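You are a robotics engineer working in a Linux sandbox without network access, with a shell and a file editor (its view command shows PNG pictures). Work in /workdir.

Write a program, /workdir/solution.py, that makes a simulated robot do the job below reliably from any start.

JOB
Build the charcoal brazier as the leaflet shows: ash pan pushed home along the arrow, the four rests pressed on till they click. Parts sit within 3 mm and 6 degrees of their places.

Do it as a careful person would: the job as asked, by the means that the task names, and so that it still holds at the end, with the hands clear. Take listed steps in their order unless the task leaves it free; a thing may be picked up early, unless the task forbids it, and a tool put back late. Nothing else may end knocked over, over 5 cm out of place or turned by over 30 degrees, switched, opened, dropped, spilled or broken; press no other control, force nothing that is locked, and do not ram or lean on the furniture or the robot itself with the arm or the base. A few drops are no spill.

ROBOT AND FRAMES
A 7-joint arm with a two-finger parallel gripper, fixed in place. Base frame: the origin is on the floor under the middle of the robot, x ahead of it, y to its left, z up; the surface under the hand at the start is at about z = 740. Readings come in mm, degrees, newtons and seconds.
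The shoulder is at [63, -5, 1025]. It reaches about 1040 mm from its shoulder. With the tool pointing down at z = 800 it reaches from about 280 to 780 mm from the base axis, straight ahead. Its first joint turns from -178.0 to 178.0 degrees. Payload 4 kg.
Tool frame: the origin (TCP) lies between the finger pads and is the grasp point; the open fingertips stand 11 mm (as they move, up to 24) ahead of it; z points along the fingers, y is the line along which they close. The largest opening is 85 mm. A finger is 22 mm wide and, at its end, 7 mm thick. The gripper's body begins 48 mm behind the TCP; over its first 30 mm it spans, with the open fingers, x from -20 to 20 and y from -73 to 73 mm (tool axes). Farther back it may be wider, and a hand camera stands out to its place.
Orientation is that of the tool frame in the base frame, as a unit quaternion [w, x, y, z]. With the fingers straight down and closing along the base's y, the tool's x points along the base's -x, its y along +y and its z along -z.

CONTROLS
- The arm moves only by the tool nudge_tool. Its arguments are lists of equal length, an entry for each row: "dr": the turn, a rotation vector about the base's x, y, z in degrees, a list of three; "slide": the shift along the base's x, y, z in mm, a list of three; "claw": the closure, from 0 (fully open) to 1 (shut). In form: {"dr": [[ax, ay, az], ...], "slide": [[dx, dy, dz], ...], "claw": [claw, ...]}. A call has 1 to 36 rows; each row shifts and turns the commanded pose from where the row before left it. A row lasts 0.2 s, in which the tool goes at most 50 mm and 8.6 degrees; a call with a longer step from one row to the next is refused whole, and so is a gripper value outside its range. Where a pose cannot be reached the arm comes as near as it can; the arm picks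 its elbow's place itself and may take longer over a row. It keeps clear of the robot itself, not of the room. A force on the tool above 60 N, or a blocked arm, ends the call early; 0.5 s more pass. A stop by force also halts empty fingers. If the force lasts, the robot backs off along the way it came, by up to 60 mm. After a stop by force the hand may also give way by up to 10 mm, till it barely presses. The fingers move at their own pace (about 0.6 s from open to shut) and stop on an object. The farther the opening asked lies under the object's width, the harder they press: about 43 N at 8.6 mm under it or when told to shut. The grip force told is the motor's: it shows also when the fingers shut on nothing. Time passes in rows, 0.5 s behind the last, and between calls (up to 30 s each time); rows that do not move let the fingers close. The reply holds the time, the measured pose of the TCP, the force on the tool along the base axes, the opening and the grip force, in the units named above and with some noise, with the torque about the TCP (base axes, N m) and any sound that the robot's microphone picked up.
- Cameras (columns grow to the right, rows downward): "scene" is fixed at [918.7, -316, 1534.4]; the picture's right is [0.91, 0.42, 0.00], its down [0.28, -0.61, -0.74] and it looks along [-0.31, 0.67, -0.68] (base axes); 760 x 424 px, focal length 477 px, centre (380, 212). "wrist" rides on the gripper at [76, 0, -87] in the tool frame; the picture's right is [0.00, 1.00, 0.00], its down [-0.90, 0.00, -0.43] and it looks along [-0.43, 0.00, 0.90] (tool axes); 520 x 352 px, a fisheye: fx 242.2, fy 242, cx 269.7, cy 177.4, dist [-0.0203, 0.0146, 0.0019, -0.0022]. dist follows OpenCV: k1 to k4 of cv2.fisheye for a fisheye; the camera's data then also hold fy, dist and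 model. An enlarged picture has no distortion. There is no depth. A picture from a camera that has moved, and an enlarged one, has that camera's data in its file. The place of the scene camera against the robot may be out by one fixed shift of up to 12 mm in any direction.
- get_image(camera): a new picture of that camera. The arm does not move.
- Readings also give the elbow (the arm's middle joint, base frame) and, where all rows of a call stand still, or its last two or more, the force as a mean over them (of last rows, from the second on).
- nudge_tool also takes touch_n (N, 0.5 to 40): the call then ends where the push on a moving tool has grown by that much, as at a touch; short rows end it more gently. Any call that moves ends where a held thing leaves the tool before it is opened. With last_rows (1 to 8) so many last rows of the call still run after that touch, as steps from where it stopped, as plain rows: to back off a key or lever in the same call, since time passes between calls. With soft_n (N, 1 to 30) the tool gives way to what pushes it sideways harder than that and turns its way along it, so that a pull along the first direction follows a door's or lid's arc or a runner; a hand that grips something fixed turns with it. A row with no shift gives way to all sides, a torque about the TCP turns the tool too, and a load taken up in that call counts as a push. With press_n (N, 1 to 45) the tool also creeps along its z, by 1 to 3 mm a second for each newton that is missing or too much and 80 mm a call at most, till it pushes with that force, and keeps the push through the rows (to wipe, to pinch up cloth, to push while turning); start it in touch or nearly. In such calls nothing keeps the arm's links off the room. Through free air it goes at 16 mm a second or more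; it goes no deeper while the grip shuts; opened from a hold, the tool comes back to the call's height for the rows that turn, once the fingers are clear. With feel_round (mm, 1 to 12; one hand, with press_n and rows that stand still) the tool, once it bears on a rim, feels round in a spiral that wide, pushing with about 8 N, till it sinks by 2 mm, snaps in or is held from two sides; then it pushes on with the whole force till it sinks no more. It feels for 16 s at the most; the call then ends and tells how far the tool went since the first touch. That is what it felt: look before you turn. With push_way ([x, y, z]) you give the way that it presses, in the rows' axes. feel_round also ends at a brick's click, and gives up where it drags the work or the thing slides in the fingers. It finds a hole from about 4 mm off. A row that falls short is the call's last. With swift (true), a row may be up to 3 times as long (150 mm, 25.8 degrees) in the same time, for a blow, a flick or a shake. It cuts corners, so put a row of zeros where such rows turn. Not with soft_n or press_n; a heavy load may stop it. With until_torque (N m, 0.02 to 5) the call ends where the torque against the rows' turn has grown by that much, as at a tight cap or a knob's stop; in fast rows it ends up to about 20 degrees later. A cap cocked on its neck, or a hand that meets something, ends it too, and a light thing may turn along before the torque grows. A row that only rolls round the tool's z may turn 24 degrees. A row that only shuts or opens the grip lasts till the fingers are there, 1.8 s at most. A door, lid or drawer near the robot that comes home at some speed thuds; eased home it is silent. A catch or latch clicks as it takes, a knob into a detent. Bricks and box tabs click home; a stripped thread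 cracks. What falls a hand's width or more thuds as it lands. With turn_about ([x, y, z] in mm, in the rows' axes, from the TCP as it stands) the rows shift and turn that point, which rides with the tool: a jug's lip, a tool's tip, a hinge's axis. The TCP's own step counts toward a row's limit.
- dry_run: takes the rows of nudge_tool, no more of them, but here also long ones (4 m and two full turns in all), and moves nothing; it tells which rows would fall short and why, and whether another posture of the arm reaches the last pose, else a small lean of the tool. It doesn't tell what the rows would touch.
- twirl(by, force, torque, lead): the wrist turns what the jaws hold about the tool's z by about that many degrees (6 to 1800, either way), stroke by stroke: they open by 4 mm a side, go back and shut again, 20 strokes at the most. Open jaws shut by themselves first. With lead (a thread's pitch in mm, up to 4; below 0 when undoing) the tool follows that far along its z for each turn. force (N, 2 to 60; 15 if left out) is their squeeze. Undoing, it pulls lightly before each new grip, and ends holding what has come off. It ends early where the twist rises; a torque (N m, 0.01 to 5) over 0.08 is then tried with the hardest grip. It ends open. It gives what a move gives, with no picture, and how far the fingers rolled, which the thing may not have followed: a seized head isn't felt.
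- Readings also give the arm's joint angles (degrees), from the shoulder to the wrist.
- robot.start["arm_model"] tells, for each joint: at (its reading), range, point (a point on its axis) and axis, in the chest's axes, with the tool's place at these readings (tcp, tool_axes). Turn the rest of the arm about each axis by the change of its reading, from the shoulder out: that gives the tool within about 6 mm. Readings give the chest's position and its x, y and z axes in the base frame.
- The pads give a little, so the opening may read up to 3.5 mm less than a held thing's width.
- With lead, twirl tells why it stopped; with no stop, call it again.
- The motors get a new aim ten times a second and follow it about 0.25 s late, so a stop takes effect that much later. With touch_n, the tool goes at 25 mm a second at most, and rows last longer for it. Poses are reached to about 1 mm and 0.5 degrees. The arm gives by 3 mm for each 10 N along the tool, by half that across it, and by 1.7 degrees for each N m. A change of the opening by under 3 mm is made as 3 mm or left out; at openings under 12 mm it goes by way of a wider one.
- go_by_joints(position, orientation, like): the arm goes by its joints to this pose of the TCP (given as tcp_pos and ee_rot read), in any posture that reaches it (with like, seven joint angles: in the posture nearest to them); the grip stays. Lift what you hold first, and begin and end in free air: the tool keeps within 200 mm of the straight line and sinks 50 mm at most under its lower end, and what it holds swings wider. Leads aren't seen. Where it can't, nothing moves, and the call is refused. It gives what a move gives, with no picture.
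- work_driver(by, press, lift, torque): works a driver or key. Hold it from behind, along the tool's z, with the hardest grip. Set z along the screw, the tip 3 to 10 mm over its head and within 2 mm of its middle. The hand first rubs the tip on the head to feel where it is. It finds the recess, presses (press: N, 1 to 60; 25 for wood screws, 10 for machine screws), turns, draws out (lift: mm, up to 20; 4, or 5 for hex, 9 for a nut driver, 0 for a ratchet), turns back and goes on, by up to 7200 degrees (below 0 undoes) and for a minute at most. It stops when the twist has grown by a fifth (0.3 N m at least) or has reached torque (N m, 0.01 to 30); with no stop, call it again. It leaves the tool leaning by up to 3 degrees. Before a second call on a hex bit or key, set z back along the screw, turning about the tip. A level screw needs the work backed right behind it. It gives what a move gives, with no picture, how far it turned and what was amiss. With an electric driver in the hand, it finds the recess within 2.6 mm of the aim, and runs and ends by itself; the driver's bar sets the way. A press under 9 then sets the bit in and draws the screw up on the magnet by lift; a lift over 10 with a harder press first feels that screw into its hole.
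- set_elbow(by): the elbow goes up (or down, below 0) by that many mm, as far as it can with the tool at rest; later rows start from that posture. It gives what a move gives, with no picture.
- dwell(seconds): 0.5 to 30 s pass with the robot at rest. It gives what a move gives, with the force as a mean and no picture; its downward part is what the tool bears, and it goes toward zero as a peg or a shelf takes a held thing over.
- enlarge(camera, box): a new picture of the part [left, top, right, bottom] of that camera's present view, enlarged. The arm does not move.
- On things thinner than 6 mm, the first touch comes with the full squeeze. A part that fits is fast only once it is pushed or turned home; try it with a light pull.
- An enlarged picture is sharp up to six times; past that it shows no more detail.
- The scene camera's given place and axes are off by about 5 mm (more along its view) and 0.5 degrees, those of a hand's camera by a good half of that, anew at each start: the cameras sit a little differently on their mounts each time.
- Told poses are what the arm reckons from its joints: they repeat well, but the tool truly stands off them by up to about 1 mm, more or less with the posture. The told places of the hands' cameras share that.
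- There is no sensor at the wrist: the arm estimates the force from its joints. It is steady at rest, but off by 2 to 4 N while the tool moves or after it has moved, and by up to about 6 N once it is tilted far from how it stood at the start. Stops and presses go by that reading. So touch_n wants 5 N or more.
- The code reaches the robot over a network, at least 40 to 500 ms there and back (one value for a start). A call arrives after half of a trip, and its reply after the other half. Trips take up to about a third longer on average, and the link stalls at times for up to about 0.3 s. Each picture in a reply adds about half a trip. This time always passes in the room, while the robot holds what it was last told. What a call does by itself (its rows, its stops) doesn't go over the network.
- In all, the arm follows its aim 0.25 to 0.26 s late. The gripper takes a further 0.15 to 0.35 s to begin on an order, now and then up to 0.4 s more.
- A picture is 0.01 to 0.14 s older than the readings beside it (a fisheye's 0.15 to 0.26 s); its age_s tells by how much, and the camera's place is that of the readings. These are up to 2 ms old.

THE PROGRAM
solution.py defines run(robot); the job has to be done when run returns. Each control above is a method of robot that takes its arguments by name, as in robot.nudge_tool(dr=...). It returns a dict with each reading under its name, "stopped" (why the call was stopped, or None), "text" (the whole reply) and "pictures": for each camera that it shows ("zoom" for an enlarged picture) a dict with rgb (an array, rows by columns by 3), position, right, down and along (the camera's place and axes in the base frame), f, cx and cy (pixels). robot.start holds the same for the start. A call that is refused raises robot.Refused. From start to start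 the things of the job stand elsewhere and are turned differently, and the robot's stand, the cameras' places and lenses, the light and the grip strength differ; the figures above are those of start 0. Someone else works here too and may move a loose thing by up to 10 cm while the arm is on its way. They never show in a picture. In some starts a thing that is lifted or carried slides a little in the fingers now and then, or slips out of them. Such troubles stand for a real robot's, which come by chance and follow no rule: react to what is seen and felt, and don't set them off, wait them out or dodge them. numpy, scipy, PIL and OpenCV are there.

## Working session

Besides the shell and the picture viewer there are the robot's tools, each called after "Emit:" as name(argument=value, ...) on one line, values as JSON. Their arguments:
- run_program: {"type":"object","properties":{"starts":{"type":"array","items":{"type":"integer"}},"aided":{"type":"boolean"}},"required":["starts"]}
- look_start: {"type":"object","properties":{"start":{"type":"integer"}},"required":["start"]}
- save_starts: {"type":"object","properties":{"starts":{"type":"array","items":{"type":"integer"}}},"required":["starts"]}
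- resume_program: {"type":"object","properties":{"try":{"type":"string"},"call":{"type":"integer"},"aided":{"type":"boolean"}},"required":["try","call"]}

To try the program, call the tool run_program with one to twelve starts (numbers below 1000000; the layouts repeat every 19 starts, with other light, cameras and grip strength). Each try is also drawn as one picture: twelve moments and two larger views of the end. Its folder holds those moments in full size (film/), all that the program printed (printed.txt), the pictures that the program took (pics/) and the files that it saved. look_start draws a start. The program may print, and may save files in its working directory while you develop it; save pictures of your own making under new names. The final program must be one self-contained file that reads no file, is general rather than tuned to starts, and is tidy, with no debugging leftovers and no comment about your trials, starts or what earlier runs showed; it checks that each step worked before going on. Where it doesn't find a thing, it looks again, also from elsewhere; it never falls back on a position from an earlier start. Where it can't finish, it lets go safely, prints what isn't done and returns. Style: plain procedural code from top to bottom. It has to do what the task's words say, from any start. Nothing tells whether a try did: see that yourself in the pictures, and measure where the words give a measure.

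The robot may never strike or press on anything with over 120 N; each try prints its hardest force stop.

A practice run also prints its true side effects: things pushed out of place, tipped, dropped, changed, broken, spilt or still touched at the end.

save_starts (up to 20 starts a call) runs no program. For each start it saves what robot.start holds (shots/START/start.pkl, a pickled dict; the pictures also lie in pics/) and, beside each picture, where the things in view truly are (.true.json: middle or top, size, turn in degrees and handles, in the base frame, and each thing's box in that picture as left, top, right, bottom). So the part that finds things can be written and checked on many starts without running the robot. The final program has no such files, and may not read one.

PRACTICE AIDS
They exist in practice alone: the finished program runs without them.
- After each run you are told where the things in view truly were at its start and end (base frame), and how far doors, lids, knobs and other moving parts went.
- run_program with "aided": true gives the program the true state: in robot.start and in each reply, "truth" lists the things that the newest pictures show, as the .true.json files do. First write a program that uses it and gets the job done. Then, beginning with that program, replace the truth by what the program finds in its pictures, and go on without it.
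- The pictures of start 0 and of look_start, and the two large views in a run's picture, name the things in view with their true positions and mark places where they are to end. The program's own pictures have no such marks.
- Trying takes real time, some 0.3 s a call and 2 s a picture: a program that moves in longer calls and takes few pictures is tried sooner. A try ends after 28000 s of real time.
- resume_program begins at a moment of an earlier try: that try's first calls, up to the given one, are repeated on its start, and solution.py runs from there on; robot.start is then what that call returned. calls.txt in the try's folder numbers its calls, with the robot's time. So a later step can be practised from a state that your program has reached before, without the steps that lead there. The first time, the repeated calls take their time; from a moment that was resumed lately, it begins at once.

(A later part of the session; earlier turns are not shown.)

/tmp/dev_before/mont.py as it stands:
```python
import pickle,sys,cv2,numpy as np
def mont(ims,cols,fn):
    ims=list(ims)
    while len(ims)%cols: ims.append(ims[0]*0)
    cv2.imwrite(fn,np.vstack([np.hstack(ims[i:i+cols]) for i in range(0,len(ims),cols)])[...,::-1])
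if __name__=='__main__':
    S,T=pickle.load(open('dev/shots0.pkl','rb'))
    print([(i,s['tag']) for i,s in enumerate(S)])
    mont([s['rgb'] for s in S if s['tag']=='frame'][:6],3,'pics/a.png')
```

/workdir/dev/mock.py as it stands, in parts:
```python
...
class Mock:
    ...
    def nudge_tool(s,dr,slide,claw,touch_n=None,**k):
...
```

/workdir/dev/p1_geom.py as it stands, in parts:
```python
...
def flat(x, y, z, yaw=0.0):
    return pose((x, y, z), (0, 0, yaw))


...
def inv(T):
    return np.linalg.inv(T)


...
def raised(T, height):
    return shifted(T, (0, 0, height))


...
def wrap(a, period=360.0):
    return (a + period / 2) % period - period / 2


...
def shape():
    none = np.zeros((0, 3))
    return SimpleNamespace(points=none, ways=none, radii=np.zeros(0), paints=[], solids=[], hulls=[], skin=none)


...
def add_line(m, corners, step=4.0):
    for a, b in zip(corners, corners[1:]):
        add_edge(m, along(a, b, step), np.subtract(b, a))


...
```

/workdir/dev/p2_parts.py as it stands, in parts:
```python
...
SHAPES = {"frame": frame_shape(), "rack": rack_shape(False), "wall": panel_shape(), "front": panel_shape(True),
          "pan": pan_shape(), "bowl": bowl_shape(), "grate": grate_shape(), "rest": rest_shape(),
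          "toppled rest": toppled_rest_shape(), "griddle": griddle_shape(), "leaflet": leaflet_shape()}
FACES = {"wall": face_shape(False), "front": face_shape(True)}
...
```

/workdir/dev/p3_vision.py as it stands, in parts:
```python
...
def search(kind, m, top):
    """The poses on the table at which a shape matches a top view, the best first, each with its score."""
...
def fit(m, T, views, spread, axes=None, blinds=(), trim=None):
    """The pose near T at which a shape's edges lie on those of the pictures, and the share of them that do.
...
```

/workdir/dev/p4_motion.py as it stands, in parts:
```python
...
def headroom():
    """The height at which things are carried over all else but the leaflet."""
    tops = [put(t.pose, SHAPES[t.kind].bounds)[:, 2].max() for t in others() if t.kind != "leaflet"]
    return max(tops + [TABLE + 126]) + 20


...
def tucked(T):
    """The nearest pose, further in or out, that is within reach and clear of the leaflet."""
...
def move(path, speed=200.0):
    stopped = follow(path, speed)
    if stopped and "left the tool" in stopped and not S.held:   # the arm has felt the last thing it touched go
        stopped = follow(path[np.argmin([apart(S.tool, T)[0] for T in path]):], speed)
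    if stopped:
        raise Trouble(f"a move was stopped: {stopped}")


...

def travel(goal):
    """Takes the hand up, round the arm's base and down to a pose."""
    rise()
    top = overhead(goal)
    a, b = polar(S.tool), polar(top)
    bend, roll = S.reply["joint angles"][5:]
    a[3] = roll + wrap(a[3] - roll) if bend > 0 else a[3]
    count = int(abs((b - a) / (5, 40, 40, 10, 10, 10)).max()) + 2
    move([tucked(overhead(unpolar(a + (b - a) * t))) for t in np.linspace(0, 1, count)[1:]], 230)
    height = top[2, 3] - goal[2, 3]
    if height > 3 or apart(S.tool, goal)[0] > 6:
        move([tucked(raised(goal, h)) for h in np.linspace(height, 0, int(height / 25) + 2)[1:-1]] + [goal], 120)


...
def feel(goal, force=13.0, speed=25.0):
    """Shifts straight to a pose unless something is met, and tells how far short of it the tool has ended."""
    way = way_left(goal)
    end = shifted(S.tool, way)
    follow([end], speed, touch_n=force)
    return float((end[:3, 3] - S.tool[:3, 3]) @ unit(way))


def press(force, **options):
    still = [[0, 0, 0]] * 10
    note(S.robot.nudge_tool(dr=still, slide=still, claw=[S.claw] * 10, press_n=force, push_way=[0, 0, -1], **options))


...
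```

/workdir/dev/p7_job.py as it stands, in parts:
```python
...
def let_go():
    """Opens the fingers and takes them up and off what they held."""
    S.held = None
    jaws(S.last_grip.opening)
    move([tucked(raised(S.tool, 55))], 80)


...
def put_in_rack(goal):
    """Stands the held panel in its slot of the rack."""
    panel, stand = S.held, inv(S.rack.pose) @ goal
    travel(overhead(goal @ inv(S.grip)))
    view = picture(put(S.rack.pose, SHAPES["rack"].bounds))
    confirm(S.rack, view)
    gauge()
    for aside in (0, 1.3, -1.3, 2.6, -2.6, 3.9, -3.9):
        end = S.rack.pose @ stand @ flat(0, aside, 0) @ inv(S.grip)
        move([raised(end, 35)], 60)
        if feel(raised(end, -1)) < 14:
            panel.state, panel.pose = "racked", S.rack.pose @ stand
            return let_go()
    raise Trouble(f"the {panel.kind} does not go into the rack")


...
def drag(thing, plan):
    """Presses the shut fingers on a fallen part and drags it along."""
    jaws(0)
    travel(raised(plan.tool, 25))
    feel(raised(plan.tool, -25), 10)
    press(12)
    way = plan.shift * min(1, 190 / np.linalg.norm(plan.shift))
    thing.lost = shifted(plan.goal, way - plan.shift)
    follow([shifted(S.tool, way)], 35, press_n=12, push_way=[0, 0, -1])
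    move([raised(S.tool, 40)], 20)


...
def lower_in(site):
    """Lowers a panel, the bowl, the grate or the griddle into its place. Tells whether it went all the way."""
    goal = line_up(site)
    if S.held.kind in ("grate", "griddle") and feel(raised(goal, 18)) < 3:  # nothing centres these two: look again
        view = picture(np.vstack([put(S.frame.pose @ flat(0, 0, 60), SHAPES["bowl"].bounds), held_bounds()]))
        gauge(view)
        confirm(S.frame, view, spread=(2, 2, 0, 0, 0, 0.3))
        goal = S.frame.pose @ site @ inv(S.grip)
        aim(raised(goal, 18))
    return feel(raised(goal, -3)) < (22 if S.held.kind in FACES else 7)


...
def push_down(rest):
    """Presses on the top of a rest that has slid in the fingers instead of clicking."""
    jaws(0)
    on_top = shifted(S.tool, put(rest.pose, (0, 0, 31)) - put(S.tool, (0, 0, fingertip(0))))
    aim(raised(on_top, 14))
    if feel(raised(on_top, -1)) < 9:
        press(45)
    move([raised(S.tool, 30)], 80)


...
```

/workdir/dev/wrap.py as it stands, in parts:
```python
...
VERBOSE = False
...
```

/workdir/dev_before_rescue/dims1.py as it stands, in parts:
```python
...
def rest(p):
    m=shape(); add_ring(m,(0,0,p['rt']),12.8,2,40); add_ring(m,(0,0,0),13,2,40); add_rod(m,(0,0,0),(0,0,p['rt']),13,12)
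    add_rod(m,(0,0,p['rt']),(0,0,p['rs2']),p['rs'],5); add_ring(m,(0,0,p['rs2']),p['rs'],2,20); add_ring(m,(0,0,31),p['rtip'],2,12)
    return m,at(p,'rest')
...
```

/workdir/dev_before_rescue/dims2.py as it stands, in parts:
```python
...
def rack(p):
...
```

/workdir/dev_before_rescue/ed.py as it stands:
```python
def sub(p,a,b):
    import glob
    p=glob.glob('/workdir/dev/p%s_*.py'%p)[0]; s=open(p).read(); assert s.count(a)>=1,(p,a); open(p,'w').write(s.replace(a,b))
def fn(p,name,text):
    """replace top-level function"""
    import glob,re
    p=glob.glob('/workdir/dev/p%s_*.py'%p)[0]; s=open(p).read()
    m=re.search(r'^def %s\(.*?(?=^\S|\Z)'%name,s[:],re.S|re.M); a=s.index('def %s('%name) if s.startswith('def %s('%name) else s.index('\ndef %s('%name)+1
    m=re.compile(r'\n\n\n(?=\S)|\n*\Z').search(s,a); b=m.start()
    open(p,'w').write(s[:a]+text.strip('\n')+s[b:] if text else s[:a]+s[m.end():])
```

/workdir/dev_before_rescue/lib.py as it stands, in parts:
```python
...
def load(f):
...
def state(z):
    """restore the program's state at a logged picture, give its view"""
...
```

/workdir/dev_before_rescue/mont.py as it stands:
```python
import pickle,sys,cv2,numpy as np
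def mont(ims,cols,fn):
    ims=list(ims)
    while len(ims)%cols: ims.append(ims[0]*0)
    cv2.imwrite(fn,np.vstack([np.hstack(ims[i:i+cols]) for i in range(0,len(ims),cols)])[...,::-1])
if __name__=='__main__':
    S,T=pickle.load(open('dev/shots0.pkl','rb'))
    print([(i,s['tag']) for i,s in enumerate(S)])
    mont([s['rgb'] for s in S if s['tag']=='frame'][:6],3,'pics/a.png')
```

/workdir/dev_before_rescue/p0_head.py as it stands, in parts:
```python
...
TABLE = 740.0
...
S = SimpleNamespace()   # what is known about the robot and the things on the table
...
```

```bash
cd /workdir && export OMP_NUM_THREADS=1 && cat > dev/t_panel2.py <<'E'
exec(open('/workdir/dev/lib.py').read())
C=pickle.load(open('/workdir/dev/panels.pkl','rb'))
C=[c for c in C if '044' not in c[0] or abs(c[4])<3]
C.sort(key=lambda c:-c[3]); sel=C[:22]+C[30::9]
def ends(kind):
    m=shape(); m.solids=SHAPES[kind].solids
    for x,z in ((-68, 86), (-64, 90), (64, 90), (68, 86)): add_line(m,[(x,-.6,z),(x,.6,z)],.3)
    return m
for name,pic,z,true,bel in sel:
    v=state(z); m=SHAPES[S.held.kind]; T0=S.tool@z['taken']; out=[]
    for d in range(0,29,4):
        T,sh=fit(m,raised(T0,-d),[v],(1.5,.7,1.5,1,.3,1),axes=S.tool); out.append(sh)
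    print(name,pic,S.held.kind,'lean %3.0f'%(np.degrees(np.arcsin(S.tool[2,0]))),'true %4.1f'%true,'best',4*np.argmax(out),np.array(out))
E
python dev/t_panel2.py
```

```text
066_start148 30 wall lean  12 true 23.9 best 24 [0.84 0.83 0.84 0.79 0.89 0.94 0.95 0.89]
066_start148 28 wall lean  12 true 23.6 best 24 [0.83 0.82 0.81 0.8  0.88 0.88 0.97 0.91]
066_start148 32 wall lean  12 true 23.5 best 24 [0.8  0.81 0.8  0.74 0.82 0.84 0.9  0.82]
066_start148 44 wall lean  12 true 20.7 best 20 [0.84 0.83 0.83 0.83 0.9  0.96 0.89 0.88]
066_start148 48 wall lean  12 true 20.1 best 20 [0.82 0.81 0.82 0.81 0.87 0.91 0.89 0.83]
066_start148 46 wall lean  12 true 19.9 best 20 [0.86 0.84 0.83 0.81 0.9  0.95 0.88 0.87]
054_start114 18 wall lean  24 true 10.5 best 12 [0.79 0.8  0.83 0.86 0.82 0.8  0.77 0.75]
054_start115 18 wall lean  12 true  9.0 best 0 [0.96 0.95 0.94 0.87 0.88 0.85 0.86 0.86]
066_start148 67 wall lean   0 true  7.7 best 0 [0.87 0.83 0.81 0.81 0.76 0.64 0.62 0.6 ]
059_start118 14 wall lean  12 true  6.8 best 4 [0.9  0.9  0.87 0.85 0.71 0.68 0.69 0.59]
064_start132 26 front lean   0 true  6.7 best 12 [0.77 0.94 0.92 0.94 0.92 0.9  0.86 0.75]
063_start131 37 front lean  -0 true  6.3 best 4 [0.79 0.9  0.9  0.75 0.77 0.76 0.69 0.69]
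064_start138 21 wall lean  -0 true  6.0 best 4 [0.88 0.97 0.97 0.93 0.79 0.73 0.65 0.57]
059_start118 24 wall lean  24 true  5.9 best 4 [0.86 0.89 0.88 0.87 0.78 0.72 0.72 0.67]
054_start113 21 wall lean   0 true  5.5 best 0 [0.99 0.96 0.94 0.87 0.74 0.65 0.58 0.58]
059_start122 26 front lean  -0 true  5.2 best 0 [0.87 0.77 0.77 0.77 0.73 0.7  0.67 0.56]
052_start107 14 wall lean  -0 true  5.1 best 8 [0.9  0.95 0.96 0.88 0.84 0.83 0.82 0.75]
065_start143 28 wall lean   0 true  5.0 best 20 [0.73 0.78 0.75 0.76 0.78 0.8  0.78 0.7 ]
066_start151 11 wall lean  -0 true  4.8 best 4 [0.94 1.   0.97 0.98 0.94 0.93 0.91 0.73]
059_start116 26 front lean   0 true  4.5 best 8 [0.79 0.8  0.85 0.83 0.76 0.66 0.52 0.4 ]
064_start138 16 wall lean  -0 true  4.3 best 4 [0.84 0.94 0.91 0.86 0.79 0.69 0.54 0.51]
064_start132 16 wall lean  -0 true  3.8 best 0 [0.99 0.99 0.95 0.94 0.93 0.92 0.92 0.81]
065_start141 21 wall lean   0 true  0.9 best 0 [0.97 0.96 0.94 0.94 0.92 0.9  0.88 0.6 ]
054_start110 35 front lean  -0 true  0.7 best 0 [0.77 0.74 0.75 0.72 0.67 0.65 0.64 0.59]
066_start148 72 front lean  -0 true  0.5 best 0 [0.78 0.76 0.75 0.75 0.77 0.68 0.62 0.59]
/045_start79 14 wall lean  12 true  0.5 best 4 [0.91 0.93 0.91 0.82 0.79 0.79 0.74 0.65]
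065_start146 26 front lean   0 true  0.4 best 0 [0.87 0.86 0.81 0.81 0.8  0.76 0.72 0.65]
063_start125 41 front lean   0 true  0.3 best 0 [0.87 0.78 0.78 0.82 0.82 0.79 0.7  0.76]
/044_start76 19 wall lean  24 true  0.3 best 0 [0.99 0.98 0.96 0.97 0.94 0.89 0.87 0.87]
066_start154 26 front lean  -0 true  0.2 best 4 [0.92 0.92 0.85 0.86 0.84 0.82 0.81 0.72]
/044_start74 32 wall lean  12 true  0.1 best 0 [0.99 0.95 0.93 0.9  0.79 0.79 0.74 0.69]
054_start113 11 wall lean  -0 true  0.1 best 0 [1.   0.96 0.93 0.89 0.85 0.74 0.57 0.56]
064_start137 24 wall lean  24 true  0.0 best 8 [0.8  0.8  0.81 0.81 0.8  0.72 0.67 0.64]
064_start136 34 front lean  -0 true  0.0 best 0 [0.74 0.7  0.69 0.65 0.64 0.61 0.57 0.53]
064_start138 11 wall lean  24 true -0.0 best 4 [0.94 0.94 0.9  0.88 0.87 0.82 0.78 0.71]
/045_start84 22 wall lean   0 true -0.1 best 0 [1.   0.97 0.94 0.91 0.89 0.89 0.85 0.71]
063_start131 22 wall lean   0 true -0.2 best 4 [0.87 0.87 0.74 0.67 0.63 0.49 0.5  0.5 ]
064_start139 28 wall lean  -0 true -0.2 best 4 [0.89 0.91 0.89 0.85 0.84 0.78 0.68 0.61]
052_start104 11 wall lean  -0 true -0.2 best 4 [0.99 0.99 0.93 0.87 0.9  0.82 0.82 0.8 ]
059_start116 11 wall lean   0 true -0.3 best 0 [0.96 0.9  0.75 0.61 0.55 0.49 0.47 0.44]
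/052_start95 33 front lean  -0 true -0.3 best 4 [0.77 0.78 0.73 0.69 0.66 0.6  0.57 0.56]
065_start145 19 wall lean  -0 true -0.4 best 0 [0.99 0.92 0.9  0.9  0.89 0.86 0.78 0.63]
052_start105 41 front lean   0 true -0.4 best 0 [0.81 0.77 0.71 0.59 0.6  0.51 0.52 0.52]
052_start105 36 wall lean   0 true -0.5 best 12 [0.63 0.61 0.63 0.63 0.62 0.54 0.55 0.55]
066_start155 24 wall lean   0 true -0.6 best 12 [0.83 0.85 0.85 0.87 0.82 0.74 0.63 0.62]
/044_start72 20 wall lean  12 true -0.6 best 0 [0.98 0.95 0.94 0.93 0.89 0.88 0.87 0.86]
064_start135 21 wall lean  12 true -0.7 best 0 [0.99 0.99 0.98 0.94 0.87 0.84 0.75 0.68]
/045_start83 14 wall lean   0 true -0.8 best 0 [0.95 0.92 0.9  0.88 0.86 0.76 0.69 0.68]
065_start140 47 front lean   0 true -1.0 best 8 [0.81 0.82 0.83 0.79 0.76 0.72 0.76 0.74]
063_start128 22 wall lean  -0 true -1.2 best 0 [0.94 0.92 0.92 0.88 0.81 0.79 0.73 0.73]
/045_start82 23 wall lean   0 true -1.7 best 8 [0.91 0.92 0.92 0.92 0.92 0.85 0.74 0.62]
```

```bash
cd /workdir && export OMP_NUM_THREADS=1 && cat > dev/t_panel3.py <<'E'
exec(open('/workdir/dev/lib.py').read())
C=pickle.load(open('/workdir/dev/panels.pkl','rb'))
C=[c for c in C if '044' not in c[0] or abs(c[4])<3]; R=[]
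for name,pic,z,true,bel in C:
    v=state(z); m=SHAPES[S.held.kind]; T0=S.tool@z['taken']
    sh=[fit(m,raised(T0,-d),[v],(1.5,.7,1.5,1,.3,1),axes=S.tool)[1] for d in (0,16,20,24)]
    R.append((max(sh[1:])-sh[0],true,name,pic,12+4*np.argmax(sh)))
for r in sorted(R,reverse=True)[:16]: print('%.2f true %.0f %s %d d=%d'%r)
E
python dev/t_panel3.py; cat > solution.py <<'E'
def run(robot):
    print(robot.start["text"][:500])
    for k in range(2):
        r = robot.dwell(seconds=0.5); print(r["tcp_pos"], r["finger_gap"], r["gripper_force"], r["contact_force"])
    robot.get_image(camera="wrist")
E
```

```text
0.15 true 7 064_start132 26 d=16
0.13 true 24 066_start148 28 d=24
0.12 true 21 066_start148 44 d=20
0.11 true 24 066_start148 30 d=24
0.10 true 23 066_start148 32 d=24
0.10 true 1 /045_start84 12 d=20
0.10 true -1 063_start125 23 d=20
0.09 true -0 /045_start83 19 d=16
0.09 true 20 066_start148 48 d=20
0.09 true 20 066_start148 46 d=20
0.07 true 1 064_start136 24 d=16
0.07 true 5 065_start143 28 d=20
0.06 true 0 065_start142 21 d=24
0.02 true 10 054_start114 18 d=16
0.02 true -0 063_start130 19 d=16
0.01 true 1 065_start140 37 d=20
```

Emit:
resume_program(try="runs/066_start153", call=357)

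```text
start 153: the program ran to its end; ended at 684 s after 3 calls; force stops 0; side effects: brazier rest0 is still touched; picture: runs/067_start153/film.png
truly, at the start (base frame, mm): brazier frame middle [500.0, 496.0, 803.0], turned 46.0 degrees; brazier front middle [165.0, 419.0, 793.0], turned -45.0 degrees; brazier wall middle [193.0, 448.0, 793.0], turned -45.0 degrees; brazier wall middle [224.0, 479.0, 793.0], turned -45.0 degrees; brazier wall middle [252.0, 507.0, 793.0], turned -45.0 degrees; ash pan middle [574.0, 278.0, 757.0], turned -27.0 degrees; fire bowl middle [443.0, 768.0, 775.0], turned -105.0 degrees; fire grate middle [363.0, 348.0, 756.0], turned 12.0 degrees; round griddle middle [782.0, 129.0, 760.0], turned -65.0 degrees; griddle rest middle [44.0, 633.0, 755.0], turned -123.0 degrees; griddle rest middle [201.0, 736.0, 755.0], turned 22.0 degrees; griddle rest middle [336.0, 570.0, 755.0], turned -48.0 degrees; griddle rest middle [558.0, 78.0, 755.0], turned -67.0 degrees
truly, at the end (base frame, mm): brazier frame middle [467.0, 501.0, 803.0], turned 22.0 degrees; brazier front middle [496.0, 431.0, 803.0], turned -158.0 degrees; brazier wall middle [398.0, 473.0, 803.0], turned -68.0 degrees; brazier wall middle [538.0, 528.0, 803.0], turned -68.0 degrees; ash pan middle [478.0, 476.0, 775.0], turned 22.0 degrees; fire bowl middle [468.0, 502.0, 836.0], turned -158.0 degrees; fire grate middle [467.0, 502.0, 820.0], turned 21.0 degrees; round griddle middle [782.0, 129.0, 760.0], turned -65.0 degrees; griddle rest middle [510.0, 598.0, 869.0], turned -133.0 degrees; griddle rest middle [201.0, 736.0, 755.0], turned 22.0 degrees; griddle rest middle [313.0, 577.0, 755.0], turned -48.0 degrees; griddle rest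 middle [558.0, 78.0, 755.0], turned -67.0 degrees; charcoal brazier leaflet middle [850.0, 492.0, 873.0], turned -41.0 degrees
time_s: 680.5
tcp_pos: [507.0, 595.6, 901.8]
ee_rot: [-0.042, 0.897, 0.429, 0.095]
contact_force: [0.4, -1.5, -3.3]
mean force: [0.48, -1.55, -3.33]
ft_torque: [0.38, -0.2, -0.05]
finger_gap: 10.0
gripper_force: 25.8
joint angles: [55.6, 60.8, 8.6, 33.8, -7.2, 73.9, 0.2]
elbow: [273.1, 300.1, 1228.8]
joints allow a turn about the tool's z of: [180.0, -180.0]
chest position: [0.2, -0.0, 1025.0]
chest axes: [[1.0, 0.0, 0.0], [0.0, 1.0, 0.0], [0.0, 0.0, 1.0]]
[507.0, 595.6, 901.8] 10.0 25.4 [0.4, -1.7, -3.4]
[507.0, 595.6, 901.8] 10.0 25.8 [0.5, -1.6, -3.3]
```

```bash
cd /workdir && cat > solution.py <<'E'
def run(robot):
    print(robot.start["text"][:900])
    r = robot.dry_run(dr=[[0,0,0]]*6, slide=[[0,0,6]]*6, claw=[0.5]*6); print(r["text"][:600])
    r = robot.nudge_tool(dr=[[0,0,0]]*3, slide=[[0,0,10]]*3, claw=[0.48]*3); print(r["text"][:600])
E
sed -n '1,60p' dev/wrap.py | grep -n -A22 "class Spy" | cut -c1-330
```

```text
20:class Spy:
21-    def __init__(s, r): s.r = r; s.Refused = r.Refused; s.start = r.start; s.n = 0
22-    def __getattr__(s, name):
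23-        def call(**k):
24-            s.n += 1
25-            r = getattr(s.r, name)(**k)
26-            if name == "enlarge":
27-                TRUTH["t"] = r.get("truth") or []
28-                z = dict(r["pictures"]["zoom"], tool=S.tool, gap=S.gap, mount=S.mount, truth=TRUTH["t"], grip=getattr(S, "grip", None), held=S.held and S.held.kind,
29-                         things=[(t.kind, t.state, t.pose, t.site) for t in S.things], call=s.n)
30-                z["rgb"] = cv2.imencode(".png", z["rgb"])[1]
31-                SHOTS.append(z)
32-            elif name == "go_by_joints":
33-                P("    #%d" % s.n, "go_by_joints", S.reply["joint angles"], "->", r["joint angles"], r["stopped"])
34-            elif name == "nudge_tool":
35-                if (r["joint angles"][5] < 0) != (S.reply["joint angles"][5] < 0): P("    #%d" % s.n, "FLIP", S.reply["joint angles"], r["joint angles"])
36-                if "out of reach" in r["text"]: P("    #%d" % s.n, "REACH", r["joint angles"], r["text"].split("out of reach")[1][:130].replace("\n", " "))
37-                if r["stopped"] or r.get("heard") or "touch_n" in k or "press_n" in k or VERBOSE:
38-                    P("    #%d" % s.n, "rows", len(k["dr"]), "tcp", np.array(r["tcp_pos"]), "F", np.array(r["contact_force"]), "gap", r["finger_gap"], "touch", k.get("touch_n"), (r["stopped"] or "")[:60], r.get("heard") or "")
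39-            return r
40-        return call
41-VERBOSE = False
42-def _trace(name, after=None, before=None):
```

Emit:
resume_program(try="runs/066_start153", call=356)

```text
start 153: the program ran to its end; ended at 680 s after 2 calls; force stops 0; side effects: none; picture: runs/068_start153/film.png
truly, at the start (base frame, mm): brazier frame middle [500.0, 496.0, 803.0], turned 46.0 degrees; brazier front middle [165.0, 419.0, 793.0], turned -45.0 degrees; brazier wall middle [193.0, 448.0, 793.0], turned -45.0 degrees; brazier wall middle [224.0, 479.0, 793.0], turned -45.0 degrees; brazier wall middle [252.0, 507.0, 793.0], turned -45.0 degrees; ash pan middle [574.0, 278.0, 757.0], turned -27.0 degrees; fire bowl middle [443.0, 768.0, 775.0], turned -105.0 degrees; fire grate middle [363.0, 348.0, 756.0], turned 12.0 degrees; round griddle middle [782.0, 129.0, 760.0], turned -65.0 degrees; griddle rest middle [44.0, 633.0, 755.0], turned -123.0 degrees; griddle rest middle [201.0, 736.0, 755.0], turned 22.0 degrees; griddle rest middle [336.0, 570.0, 755.0], turned -48.0 degrees; griddle rest middle [558.0, 78.0, 755.0], turned -67.0 degrees
truly, at the end (base frame, mm): brazier frame middle [467.0, 501.0, 803.0], turned 22.0 degrees; brazier front middle [496.0, 431.0, 803.0], turned -158.0 degrees; brazier wall middle [398.0, 473.0, 803.0], turned -68.0 degrees; brazier wall middle [538.0, 528.0, 803.0], turned -68.0 degrees; ash pan middle [478.0, 476.0, 775.0], turned 22.0 degrees; fire bowl middle [468.0, 502.0, 836.0], turned -158.0 degrees; fire grate middle [467.0, 502.0, 820.0], turned 21.0 degrees; round griddle middle [782.0, 129.0, 760.0], turned -65.0 degrees; griddle rest middle [510.0, 598.0, 869.0], turned -133.0 degrees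; griddle rest middle [201.0, 736.0, 755.0], turned 22.0 degrees; griddle rest middle [313.0, 577.0, 755.0], turned -48.0 degrees; griddle rest middle [558.0, 78.0, 755.0], turned -67.0 degrees; charcoal brazier leaflet middle [850.0, 492.0, 873.0], turned -41.0 degrees
time_s: 678.4
tcp_pos: [507.0, 595.6, 901.9]
ee_rot: [-0.042, 0.897, 0.429, 0.095]
contact_force: [0.5, -1.5, -3.3]
ft_torque: [0.37, -0.2, -0.04]
finger_gap: 43.5
gripper_force: 0.1
joint angles: [55.6, 60.8, 8.6, 33.8, -7.2, 73.9, 0.2]
elbow: [272.0, 300.1, 1229.0]
joints allow a turn about the tool's z of: [180.0, -180.0]
chest position: [0.2, -0.0, 1025.0]
chest axes: [[1.0, 0.0, 0.0], [0.0, 1.0, 0.0], [0.0, 0.0, 1.0]]
every row is in reach
time_s: 680.2
tcp_pos: [507.0, 595.4, 931.4]
ee_rot: [-0.042, 0.897, 0.429, 0.095]
contact_force: [-0.1, -3.2, -2.7]
ft_torque: [0.49, -0.09, 0.09]
finger_gap: 43.5
gripper_force: 0.0
joint angles: [55.3, 60.4, 8.6, 29.2, -7.1, 78.8, -0.1]
elbow: [272.9, 297.9, 1231.9]
joints allow a turn about the tool's z of: [180.0, -180.0]
chest position: [0.2, -0.0, 1025.0]
chest axes: [[1.0, 0.0, 0.0], [0.0, 1.0, 0.0], [0.0, 0.0, 1.0]]
```

```bash
cd /workdir && cat > /tmp/e.py <<'E'
exec(open('/workdir/dev/ed.py').read())
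sub(4,'''def travel(goal):
''','''def back_off(height, speed=80.0):
    """Takes the hand up from a thing that it has touched, and makes sure that it gets there."""
    goal = tucked(raised(S.tool, height))
    for _ in range(3):
        if goal[2, 3] - S.tool[2, 3] > 5:
            move([goal], speed)


def travel(goal):
''')
sub(4,'''    return max(tops + [TABLE + 126]) + 20
''','''    return max(tops + [TABLE + 126]) + (30 if S.held and S.held.kind in FACES else 20)  # a panel may slide unseen
''')
sub(7,'''    move([tucked(raised(S.tool, 55))], 80)
''','''    back_off(55)
''')
sub(7,'''        press(45)
    move([raised(S.tool, 30)], 80)
''','''        press(45)
    back_off(30)
''')
sub(7,'''    move([raised(S.tool, 40)], 20)
''','''    back_off(40, 20)
''')
sub(7,'''< (22 if S.held.kind in FACES else 7)''','''< (36 if S.held.kind in FACES else 7)''')
sub(7,'''    for aside in (0, 1.3, -1.3, 2.6, -2.6, 3.9, -3.9):
        end = S.rack.pose @ stand @ flat(0, aside, 0) @ inv(S.grip)
        move([raised(end, 35)], 60)
        if feel(raised(end, -1)) < 14:
''','''    shorts = []
    for aside in 2 * (0, 1.3, -1.3, 2.6, -2.6, 3.9, -3.9):
        end = S.rack.pose @ stand @ flat(0, aside, 0) @ inv(S.grip)
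        move([raised(end, 52)], 60)
        shorts.append(feel(raised(end, -1)))
        if shorts[-1] < max(14, max(shorts) - 15):  # a panel that has slid ends higher, in the slot and beside it
''')
s=open('/workdir/dev/wrap.py').read()
s=s.replace('''                if r["stopped"] or r.get("heard") or "touch_n" in k or "press_n" in k or VERBOSE:''','''                if "press_n" in k: s.pressed = s.n
                if r["stopped"] or r.get("heard") or "touch_n" in k or "press_n" in k or VERBOSE or s.n - s.pressed < 4:''').replace("s.n = 0\n","s.n = 0; s.pressed = -9\n").replace('''"rows", len(k["dr"]), "tcp"''','''"rows", len(k["dr"]), "press" * ("press_n" in k), "dz %.1f" % sum(d[2] for d in k["slide"]), "tcp"''')
open('/workdir/dev/wrap.py','w').write(s)
E
python /tmp/e.py; export OMP_NUM_THREADS=1; dev/mk.sh dev; awk 'length>120{print FILENAME":"FNR": "length": "$0}' dev/p[0-9]_*.py; timeout 500 python dev/mock.py "range(19)" 2>&1 | grep -v "^L " | sort | uniq -c; cat dev/sum.sh
```

```text
     19 The brazier is built.
#!/bin/sh
# sum.sh PREFIX : the unusual lines of each log
for d in /workdir/runs/$1*; do echo "== $(basename $d) $(tail -1 $d/log.txt) $(grep -c 'grasp .* True' $d/log.txt) grasps, $(grep -o ' F [0-9]*$' $d/log.txt | head -1) $(tail -1 $d/printed.txt | cut -c1-150)"
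/workdir/dev/lg.sh $(basename $d) | grep "!!\|REACH\|FLIP\|go_by\|sits False\|spot .* False\|confirm .* False\|toppled\|Error\|shift\|make_room\|settle\|thud\|STOP.*force on\|seek" | cut -c1-${2:-130} | head -${3:-14}; done
```

Emit:
run_program(starts=[148,153,156,157,158,159,160,161])

```text
start 148: the program ran to its end; ended at 732 s after 453 calls; force stops 0; side effects: none; picture: runs/069_start148/film.png
truly, at the start (base frame, mm): brazier frame middle [436.0, 544.0, 803.0], turned -35.0 degrees; brazier front middle [129.0, 526.0, 793.0], turned -45.0 degrees; brazier wall middle [158.0, 554.0, 793.0], turned -45.0 degrees; brazier wall middle [188.0, 585.0, 793.0], turned -45.0 degrees; brazier wall middle [217.0, 613.0, 793.0], turned -45.0 degrees; ash pan middle [292.0, 362.0, 757.0], turned -159.0 degrees; fire bowl middle [349.0, 770.0, 775.0], turned 129.0 degrees; fire grate middle [594.0, 130.0, 756.0], turned -12.0 degrees; round griddle middle [621.0, 377.0, 760.0], turned -47.0 degrees; griddle rest middle [48.0, 617.0, 755.0], turned -169.0 degrees; griddle rest middle [267.0, 518.0, 755.0], turned 93.0 degrees; griddle rest middle [130.0, 750.0, 755.0], turned -50.0 degrees; griddle rest middle [423.0, 283.0, 755.0], turned -161.0 degrees
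truly, at the end (base frame, mm): brazier frame middle [440.0, 495.0, 803.0], turned -66.0 degrees; brazier wall middle [470.0, 426.0, 803.0], turned -156.0 degrees; ash pan middle [416.0, 485.0, 775.0], turned -66.0 degrees; fire bowl middle [441.0, 495.0, 836.0], turned 114.0 degrees; round griddle middle [441.0, 495.0, 894.0], turned -66.0 degrees; griddle rest middle [402.0, 396.0, 868.0], turned -170.0 degrees; griddle rest middle [341.0, 534.0, 868.0], turned 55.0 degrees; griddle rest middle [478.0, 594.0, 868.0], turned -110.0 degrees; griddle rest middle [539.0, 457.0, 868.0], turned -171.0 degrees
The brazier is built.

start 153: the program ran to its end; ended at 926 s after 504 calls; force stops 0; side effects: none; picture: runs/069_start153/film.png
truly, at the start (base frame, mm): brazier frame middle [500.0, 496.0, 803.0], turned 46.0 degrees; brazier front middle [165.0, 419.0, 793.0], turned -45.0 degrees; brazier wall middle [193.0, 448.0, 793.0], turned -45.0 degrees; brazier wall middle [224.0, 479.0, 793.0], turned -45.0 degrees; brazier wall middle [252.0, 507.0, 793.0], turned -45.0 degrees; ash pan middle [574.0, 278.0, 757.0], turned -27.0 degrees; fire bowl middle [443.0, 768.0, 775.0], turned -105.0 degrees; fire grate middle [363.0, 348.0, 756.0], turned 12.0 degrees; round griddle middle [782.0, 129.0, 760.0], turned -65.0 degrees; griddle rest middle [44.0, 633.0, 755.0], turned -123.0 degrees; griddle rest middle [201.0, 736.0, 755.0], turned 22.0 degrees; griddle rest middle [336.0, 570.0, 755.0], turned -48.0 degrees; griddle rest middle [558.0, 78.0, 755.0], turned -67.0 degrees
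truly, at the end (base frame, mm): brazier frame middle [485.0, 465.0, 803.0], turned 22.0 degrees; brazier front middle [512.0, 395.0, 803.0], turned -158.0 degrees; brazier wall middle [415.0, 436.0, 803.0], turned -68.0 degrees; ash pan middle [496.0, 441.0, 775.0], turned 22.0 degrees; fire bowl middle [486.0, 464.0, 836.0], turned -158.0 degrees; round griddle middle [485.0, 464.0, 895.0], turned 22.0 degrees; griddle rest middle [526.0, 563.0, 869.0], turned -134.0 degrees; griddle rest middle [582.0, 423.0, 868.0], turned 11.0 degrees; griddle rest middle [387.0, 507.0, 868.0], turned -54.0 degrees; griddle rest middle [443.0, 367.0, 869.0], turned -85.0 degrees; charcoal brazier leaflet middle [850.0, 492.0, 873.0], turned -41.0 degrees
Trying again: the rest has left the fingers
Trying again: the wall has left the fingers
The brazier is built.

start 156: the program ran to its end; ended at 828 s after 525 calls; force stops 0; side effects: none; picture: runs/069_start156/film.png
truly, at the start (base frame, mm): brazier frame middle [540.0, 381.0, 803.0], turned 49.0 degrees; brazier front middle [200.0, 384.0, 793.0], turned -45.0 degrees; brazier wall middle [229.0, 412.0, 793.0], turned -45.0 degrees; brazier wall middle [259.0, 443.0, 793.0], turned -45.0 degrees; brazier wall middle [288.0, 472.0, 793.0], turned -45.0 degrees; ash pan middle [427.0, 223.0, 757.0], turned 137.0 degrees; fire bowl middle [469.0, 654.0, 775.0], turned -115.0 degrees; fire grate middle [547.0, 86.0, 756.0], turned -1.0 degrees; round griddle middle [776.0, 133.0, 760.0], turned -137.0 degrees; griddle rest middle [362.0, 302.0, 755.0], turned -127.0 degrees; griddle rest middle [131.0, 476.0, 755.0], turned -144.0 degrees; griddle rest middle [71.0, 662.0, 755.0], turned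 82.0 degrees; griddle rest middle [716.0, -37.0, 755.0], turned 87.0 degrees
truly, at the end (base frame, mm): brazier frame middle [590.0, 351.0, 803.0], turned 9.0 degrees; brazier wall middle [579.0, 426.0, 803.0], turned -171.0 degrees; brazier wall middle [515.0, 340.0, 803.0], turned -81.0 degrees; ash pan middle [594.0, 325.0, 775.0], turned 9.0 degrees; fire bowl middle [590.0, 352.0, 836.0], turned -171.0 degrees; round griddle middle [589.0, 352.0, 894.0], turned -171.0 degrees; griddle rest middle [652.0, 437.0, 868.0], turned -121.0 degrees; griddle rest middle [675.0, 289.0, 868.0], turned 172.0 degrees; griddle rest middle [527.0, 266.0, 868.0], turned 55.0 degrees; griddle rest middle [504.0, 414.0, 868.0], turned 98.0 degrees; charcoal brazier leaflet middle [965.0, 395.0, 873.0], turned -45.0 degrees
Trying again: the rest has left the fingers
The brazier is built.

start 157: the program ran to its end; ended at 584 s after 417 calls; force stops 0; side effects: none; picture: runs/069_start157/film.png
truly, at the start (base frame, mm): brazier frame middle [665.0, 15.0, 803.0], turned -101.0 degrees; brazier front middle [413.0, 280.0, 793.0], turned -90.0 degrees; brazier wall middle [453.0, 280.0, 793.0], turned -90.0 degrees; brazier wall middle [497.0, 280.0, 793.0], turned -90.0 degrees; brazier wall middle [537.0, 280.0, 793.0], turned -90.0 degrees; ash pan middle [459.0, -98.0, 757.0], turned -15.0 degrees; fire bowl middle [839.0, 336.0, 775.0], turned -178.0 degrees; fire grate middle [469.0, -302.0, 756.0], turned -87.0 degrees; round griddle middle [650.0, -366.0, 760.0], turned -169.0 degrees; griddle rest middle [427.0, 446.0, 755.0], turned 102.0 degrees; griddle rest middle [495.0, 474.0, 755.0], turned 152.0 degrees; griddle rest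 middle [633.0, 197.0, 755.0], turned -49.0 degrees; griddle rest middle [408.0, -434.0, 755.0], turned 88.0 degrees
truly, at the end (base frame, mm): brazier frame middle [665.0, 15.0, 803.0], turned -101.0 degrees; brazier front middle [592.0, 28.0, 803.0], turned -101.0 degrees; brazier wall middle [651.0, -60.0, 803.0], turned 169.0 degrees; ash pan middle [639.0, 19.0, 775.0], turned -101.0 degrees; fire bowl middle [665.0, 14.0, 836.0], turned 79.0 degrees; round griddle middle [666.0, 13.0, 894.0], turned -101.0 degrees; griddle rest middle [605.0, 102.0, 868.0], turned 91.0 degrees; griddle rest middle [752.0, 75.0, 868.0], turned 141.0 degrees; griddle rest middle [725.0, -73.0, 868.0], turned -61.0 degrees; griddle rest middle [577.0, -45.0, 868.0], turned 76.0 degrees; charcoal brazier leaflet middle [932.0, -164.0, 873.0], turned -94.0 degrees
The brazier is built.

start 158: the program ran to its end; ended at 679 s after 429 calls; force stops 0; side effects: none; picture: runs/069_start158/film.png
truly, at the start (base frame, mm): brazier frame middle [582.0, 363.0, 803.0], turned -49.0 degrees; brazier front middle [200.0, 384.0, 793.0], turned -45.0 degrees; brazier wall middle [228.0, 412.0, 793.0], turned -45.0 degrees; brazier wall middle [259.0, 443.0, 793.0], turned -45.0 degrees; brazier wall middle [287.0, 472.0, 793.0], turned -45.0 degrees; ash pan middle [456.0, 216.0, 757.0], turned 32.0 degrees; fire bowl middle [451.0, 628.0, 775.0], turned 135.0 degrees; fire grate middle [655.0, -41.0, 756.0], turned 178.0 degrees; round griddle middle [755.0, 154.0, 760.0], turned -22.0 degrees; griddle rest middle [438.0, 405.0, 755.0], turned -111.0 degrees; griddle rest middle [307.0, 772.0, 755.0], turned -74.0 degrees; griddle rest middle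 [145.0, 579.0, 755.0], turned 147.0 degrees; griddle rest middle [565.0, 95.0, 755.0], turned -79.0 degrees
truly, at the end (base frame, mm): brazier frame middle [539.0, 390.0, 803.0], turned -19.0 degrees; brazier wall middle [468.0, 414.0, 803.0], turned -109.0 degrees; ash pan middle [530.0, 365.0, 775.0], turned -19.0 degrees; fire bowl middle [538.0, 389.0, 836.0], turned 161.0 degrees; round griddle middle [537.0, 390.0, 895.0], turned -19.0 degrees; griddle rest middle [443.0, 344.0, 868.0], turned -151.0 degrees; griddle rest middle [585.0, 295.0, 868.0], turned -93.0 degrees; griddle rest middle [493.0, 486.0, 869.0], turned 155.0 degrees; griddle rest middle [634.0, 436.0, 868.0], turned -67.0 degrees; charcoal brazier leaflet middle [824.0, 439.0, 873.0], turned -47.0 degrees
The brazier is built.

start 159: the program ran to its end; ended at 587 s after 405 calls; force stops 0; side effects: none; picture: runs/069_start159/film.png
truly, at the start (base frame, mm): brazier frame middle [507.0, 187.0, 803.0], turned 131.0 degrees; brazier front middle [271.0, 243.0, 793.0], turned -45.0 degrees; brazier wall middle [299.0, 271.0, 793.0], turned -45.0 degrees; brazier wall middle [330.0, 302.0, 793.0], turned -45.0 degrees; brazier wall middle [358.0, 330.0, 793.0], turned -45.0 degrees; ash pan middle [660.0, 42.0, 757.0], turned -46.0 degrees; fire bowl middle [547.0, 457.0, 775.0], turned -44.0 degrees; fire grate middle [773.0, -245.0, 756.0], turned 50.0 degrees; round griddle middle [869.0, -96.0, 760.0], turned -52.0 degrees; griddle rest middle [395.0, 479.0, 755.0], turned -150.0 degrees; griddle rest middle [361.0, 398.0, 755.0], turned 54.0 degrees; griddle rest middle [306.0, 472.0, 755.0], turned -26.0 degrees; griddle rest middle [689.0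, -62.0, 755.0], turned 59.0 degrees
truly, at the end (base frame, mm): brazier frame middle [477.0, 150.0, 803.0], turned 134.0 degrees; brazier wall middle [529.0, 95.0, 803.0], turned -136.0 degrees; ash pan middle [496.0, 169.0, 775.0], turned 134.0 degrees; fire bowl middle [477.0, 151.0, 836.0], turned -47.0 degrees; round griddle middle [476.0, 151.0, 894.0], turned -46.0 degrees; griddle rest middle [583.0, 148.0, 868.0], turned -136.0 degrees; griddle rest middle [474.0, 44.0, 868.0], turned 37.0 degrees; griddle rest middle [479.0, 256.0, 868.0], turned -12.0 degrees; griddle rest middle [371.0, 152.0, 868.0], turned 80.0 degrees
The brazier is built.

start 160: the program ran to its end; ended at 580 s after 413 calls; force stops 0; side effects: none; picture: runs/069_start160/film.png
truly, at the start (base frame, mm): brazier frame middle [514.0, 303.0, 803.0], turned -40.0 degrees; brazier front middle [200.0, 313.0, 793.0], turned -45.0 degrees; brazier wall middle [228.0, 342.0, 793.0], turned -45.0 degrees; brazier wall middle [259.0, 373.0, 793.0], turned -45.0 degrees; brazier wall middle [287.0, 401.0, 793.0], turned -45.0 degrees; ash pan middle [545.0, 66.0, 757.0], turned -42.0 degrees; fire bowl middle [378.0, 576.0, 775.0], turned 38.0 degrees; fire grate middle [606.0, -47.0, 756.0], turned -61.0 degrees; round griddle middle [801.0, 14.0, 760.0], turned 145.0 degrees; griddle rest middle [450.0, 463.0, 755.0], turned -36.0 degrees; griddle rest middle [418.0, 176.0, 755.0], turned -67.0 degrees; griddle rest middle [113.0, 537.0, 755.0], turned 126.0 degrees; griddle rest middle [647.0, -150.0, 755.0], turned 141.0 degrees
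truly, at the end (base frame, mm): brazier frame middle [514.0, 303.0, 803.0], turned -40.0 degrees; brazier wall middle [457.0, 351.0, 803.0], turned -130.0 degrees; ash pan middle [498.0, 282.0, 775.0], turned -40.0 degrees; fire bowl middle [514.0, 303.0, 836.0], turned -40.0 degrees; round griddle middle [514.0, 304.0, 894.0], turned 140.0 degrees; griddle rest middle [409.0, 294.0, 868.0], turned -46.0 degrees; griddle rest middle [523.0, 198.0, 868.0], turned -78.0 degrees; griddle rest middle [620.0, 312.0, 868.0], turned 117.0 degrees; griddle rest middle [505.0, 409.0, 868.0], turned 130.0 degrees; charcoal brazier leaflet middle [866.0, 331.0, 873.0], turned -52.0 degrees
The brazier is built.

start 161: the program ran to its end; ended at 769 s after 422 calls; force stops 0; side effects: none; picture: runs/069_start161/film.png
truly, at the start (base frame, mm): brazier frame middle [610.0, -64.0, 803.0], turned -79.0 degrees; brazier front middle [363.0, 180.0, 793.0], turned -90.0 degrees; brazier wall middle [403.0, 180.0, 793.0], turned -90.0 degrees; brazier wall middle [447.0, 180.0, 793.0], turned -90.0 degrees; brazier wall middle [487.0, 180.0, 793.0], turned -90.0 degrees; ash pan middle [408.0, -121.0, 757.0], turned 92.0 degrees; fire bowl middle [716.0, 150.0, 775.0], turned 3.0 degrees; fire grate middle [472.0, -247.0, 756.0], turned -89.0 degrees; round griddle middle [579.0, -414.0, 760.0], turned 173.0 degrees; griddle rest middle [604.0, 335.0, 755.0], turned -41.0 degrees; griddle rest middle [570.0, 143.0, 755.0], turned 32.0 degrees; griddle rest middle [504.0, 349.0, 755.0], turned -125.0 degrees; griddle rest middle [412.0, -514.0, 755.0], turned 155.0 degrees
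truly, at the end (base frame, mm): brazier frame middle [610.0, -64.0, 803.0], turned -79.0 degrees; brazier front middle [536.0, -78.0, 803.0], turned 101.0 degrees; brazier wall middle [596.0, 10.0, 803.0], turned -169.0 degrees; ash pan middle [584.0, -70.0, 775.0], turned -79.0 degrees; fire bowl middle [609.0, -65.0, 836.0], turned -79.0 degrees; round griddle middle [610.0, -63.0, 894.0], turned -78.0 degrees; griddle rest middle [521.0, -5.0, 868.0], turned -29.0 degrees; griddle rest middle [698.0, -122.0, 868.0], turned 42.0 degrees; griddle rest middle [551.0, -152.0, 868.0], turned -113.0 degrees; griddle rest middle [668.0, 25.0, 868.0], turned 167.0 degrees; charcoal brazier leaflet middle [869.0, -291.0, 873.0], turned -89.0 degrees
The brazier is built.
```

```bash
cd /workdir; grep -h -A3 " press " runs/069_start153/log.txt runs/069_start158/log.txt | grep rows | cut -c1-150; echo; grep -h "feel short 2[0-9]\|feel short [3-9][0-9]" runs/069_*/log.txt; grep -c "sits False" runs/069_*/log.txt
```

```text
  702     #372 rows 10 press dz 0.0 tcp [524.5 560.8 877.4] F [ -7.7 -12.1  33.5] gap 25.9 touch None  
  705     #373 rows 1  dz 0.0 tcp [524.4 560.7 877.6] F [ 0.5 -2.1 -0.3] gap 44.3 touch None  
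  708     #374 rows 6  dz 55.0 tcp [523.4 559.3 902.2] F [-0.4 -1.  -3. ] gap 44.3 touch None  
  710     #375 rows 2  dz 30.4 tcp [524.8 560.9 932.6] F [-2.  -2.5 -1.5] gap 44.3 touch None  
  717     #379 rows 10 press dz 0.0 tcp [525.4 559.9 908.4] F [-2.2 -3.3  0.6] gap 0.0 touch None stopped in row 10: the arm was blocked; the commande
  720     #380 rows 2  dz 30.0 tcp [525.1 560.3 935.6] F [-0.9 -2.6 -2.3] gap 0.0 touch None  
  722     #381 rows 5  dz 35.5 tcp [463.7 466.3 971.2] F [-0.3 -0.9 -2.2] gap 0.0 touch None  
  761     #407 rows 10 press dz 0.0 tcp [386.8 506.6 875.6] F [-5.7 -9.7 33.3] gap 24.8 touch None  snap
  764     #408 rows 1  dz 0.0 tcp [386.8 506.6 875.6] F [ 0.  -1.   0.2] gap 44.3 touch None  
  767     #409 rows 6  dz 55.0 tcp [386.3 506.  909.3] F [-0.5 -1.6 -2.3] gap 44.3 touch None  
  769     #410 rows 2  dz 21.3 tcp [386.6 506.  930.2] F [-1.2 -1.2 -1.6] gap 44.3 touch None  
  809     #434 rows 10 press dz 0.0 tcp [444.  368.1 875.5] F [ -8.  -10.6  34.3] gap 25.1 touch None  snap
  812     #435 rows 1  dz 0.0 tcp [444.5 367.9 876.6] F [-0.3 -1.6 -2. ] gap 44.3 touch None  pop
  814     #436 rows 6  dz 55.0 tcp [442.3 367.3 910.1] F [ 0.2 -0.8 -1.9] gap 44.3 touch None  
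  816     #437 rows 2  dz 21.5 tcp [444.3 368.1 931.4] F [-0.5 -2.3 -2.3] gap 44.3 touch None  
  856     #461 rows 10 press dz 0.0 tcp [582.  422.1 876.8] F [-10.7 -10.1  33.4] gap 25.1 touch None  snap
  858     #462 rows 1  dz 0.0 tcp [581.9 422.  876.6] F [-0.4 -2.2 -0.8] gap 44.3 touch None  
  861     #463 rows 6  dz 55.0 tcp [581.6 420.6 905.3] F [-0.8 -0.8 -1.7] gap 44.3 touch None  
  863     #464 rows 2  dz 26.3 tcp [582.1 422.4 931.1] F [-0.4 -2.8 -1.5] gap 44.3 touch None  
  489     #303 rows 10 press dz 0.0 tcp [631.9 435.9 877.1] F [-9.5 -8.  33.1] gap 25.2 touch None  snap
  492     #304 rows 1  dz 0.0 tcp [631.9 435.9 876.9] F [ 0.7 -1.7 -1.5] gap 44.1 touch None  
  494     #305 rows 6  dz 55.0 tcp [630.9 435.3 901.9] F [ 0.1 -0.2 -1.6] gap 44.4 touch None  
  496     #306 rows 2  dz 30.0 tcp [632.1 436.  930.8] F [-0.2 -0.4 -1.2] gap 44.4 touch None  
  532     #330 rows 10 press dz 0.0 tcp [492.  487.2 874.5] F [-8.  -9.2 34. ] gap 25.9 touch None  snap
  534     #331 rows 1  dz 0.0 tcp [491.9 487.1 875.3] F [-1.2  0.3 -1.8] gap 44.1 touch None  pop
  537     #332 rows 6  dz 55.0 tcp [491.8 486.4 903.4] F [ 0.1  0.3 -2.2] gap 44.1 touch None  
  539     #333 rows 2  dz 26.9 tcp [491.  487.  929.2] F [-0.7  0.9 -1.4] gap 44.1 touch None  
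  573     #357 rows 10 press dz 0.0 tcp [442.4 345.1 875.5] F [-5.8 -7.6 34.2] gap 24.8 touch None  snap
  576     #358 rows 1  dz 0.0 tcp [442.3 345.1 875.4] F [ 0.3 -1.3 -0.9] gap 44.1 touch None  
  577     #359 rows 6  dz 55.0 tcp [442.1 345.  910.7] F [-1.  -1.8 -1.7] gap 44.4 touch None  
  579     #360 rows 2  dz 19.7 tcp [442.8 344.2 931.1] F [-1.  -1.6 -2. ] gap 44.4 touch None  
  616     #384 rows 10 press dz 0.0 tcp [579.2 290.4 877.3] F [-7.9 -5.6 33.1] gap 25.9 touch None  snap
  619     #385 rows 1  dz 0.0 tcp [579.1 290.4 877.1] F [-0.1 -0.1  0. ] gap 44.1 touch None  
  621     #386 rows 6  dz 55.0 tcp [577.  290.5 908. ] F [-2.1 -1.  -0.6] gap 44.1 touch None  
  624     #387 rows 2  dz 24.1 tcp [578.8 289.6 932.9] F [-1.4 -0.3 -1.5] gap 44.1 touch None  

  310   feel short 73.5
  395   feel short 20.2
runs/069_start148/log.txt:0
runs/069_start153/log.txt:0
runs/069_start156/log.txt:1
runs/069_start157/log.txt:1
runs/069_start158/log.txt:0
runs/069_start159/log.txt:0
runs/069_start160/log.txt:0
runs/069_start161/log.txt:1
```

```bash
cd /workdir && ls runs/069_start153; cat runs/0[4-6]*/log.txt | grep " rows " | awk '{print $NF}' | grep -E '^[a-z]+$' | sort | uniq -c; echo; for d in runs/04[45]_* runs/05[249]_* runs/06[34569]_*; do python - $d <<'E'
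import sys,re
d=sys.argv[1]; L=open(d+'/log.txt').read().split('\n'); out=[]; cur=None
for l in L:
    if 'install ====' in l:
        if cur: out.append(cur)
        cur=''; k=l.split()[3]
    if cur is None or k!='rest': continue
    if ' rows ' in l:
        w=l.split()[-1]
        if 'snap' in l: cur+='S'
        if 'pop' in l: cur+='P'
        if 'blocked' in l: cur+='b'
    if ' sits ' in l: cur+='(sits %s)'%l.split()[2]
F=re.search(r'grasp rest.* F (\d+)',open(d+'/log.txt').read())
if any(o!='S' for o in out): print(d[5:],'F',F and F.group(1),out)
E
done; grep -h -B3 -A1 "pop" runs/06[3456]*/log.txt | cut -c1-150 | head -30
```

```text
calls.txt
film
film.png
log.txt
pics
printed.txt
shots.pkl
solution.py
    144 a
     30 commande
      1 i
      1 is
     32 much
      6 pop
    316 snap
     23 thud

045_start77 F 33 ['SP', 'S', 'S', 'S']
045_start80 F 30 ['S', 'S', 'S', 'SP']
045_start81 F 29 ['S', 'SP', 'S', 'S']
052_start91 F 31 ['S', 'SP', 'S', 'S']
064_start133 F 24 ['S', 'Sb', 'S', 'S']
066_start153 F 25 ['Sb', 'b', 'S', 'S', 'S']
069_start153 F 26 ['b(sits True)', 'S', 'SP', 'S']
069_start158 F 32 ['S', 'SP', 'S', 'S']
```

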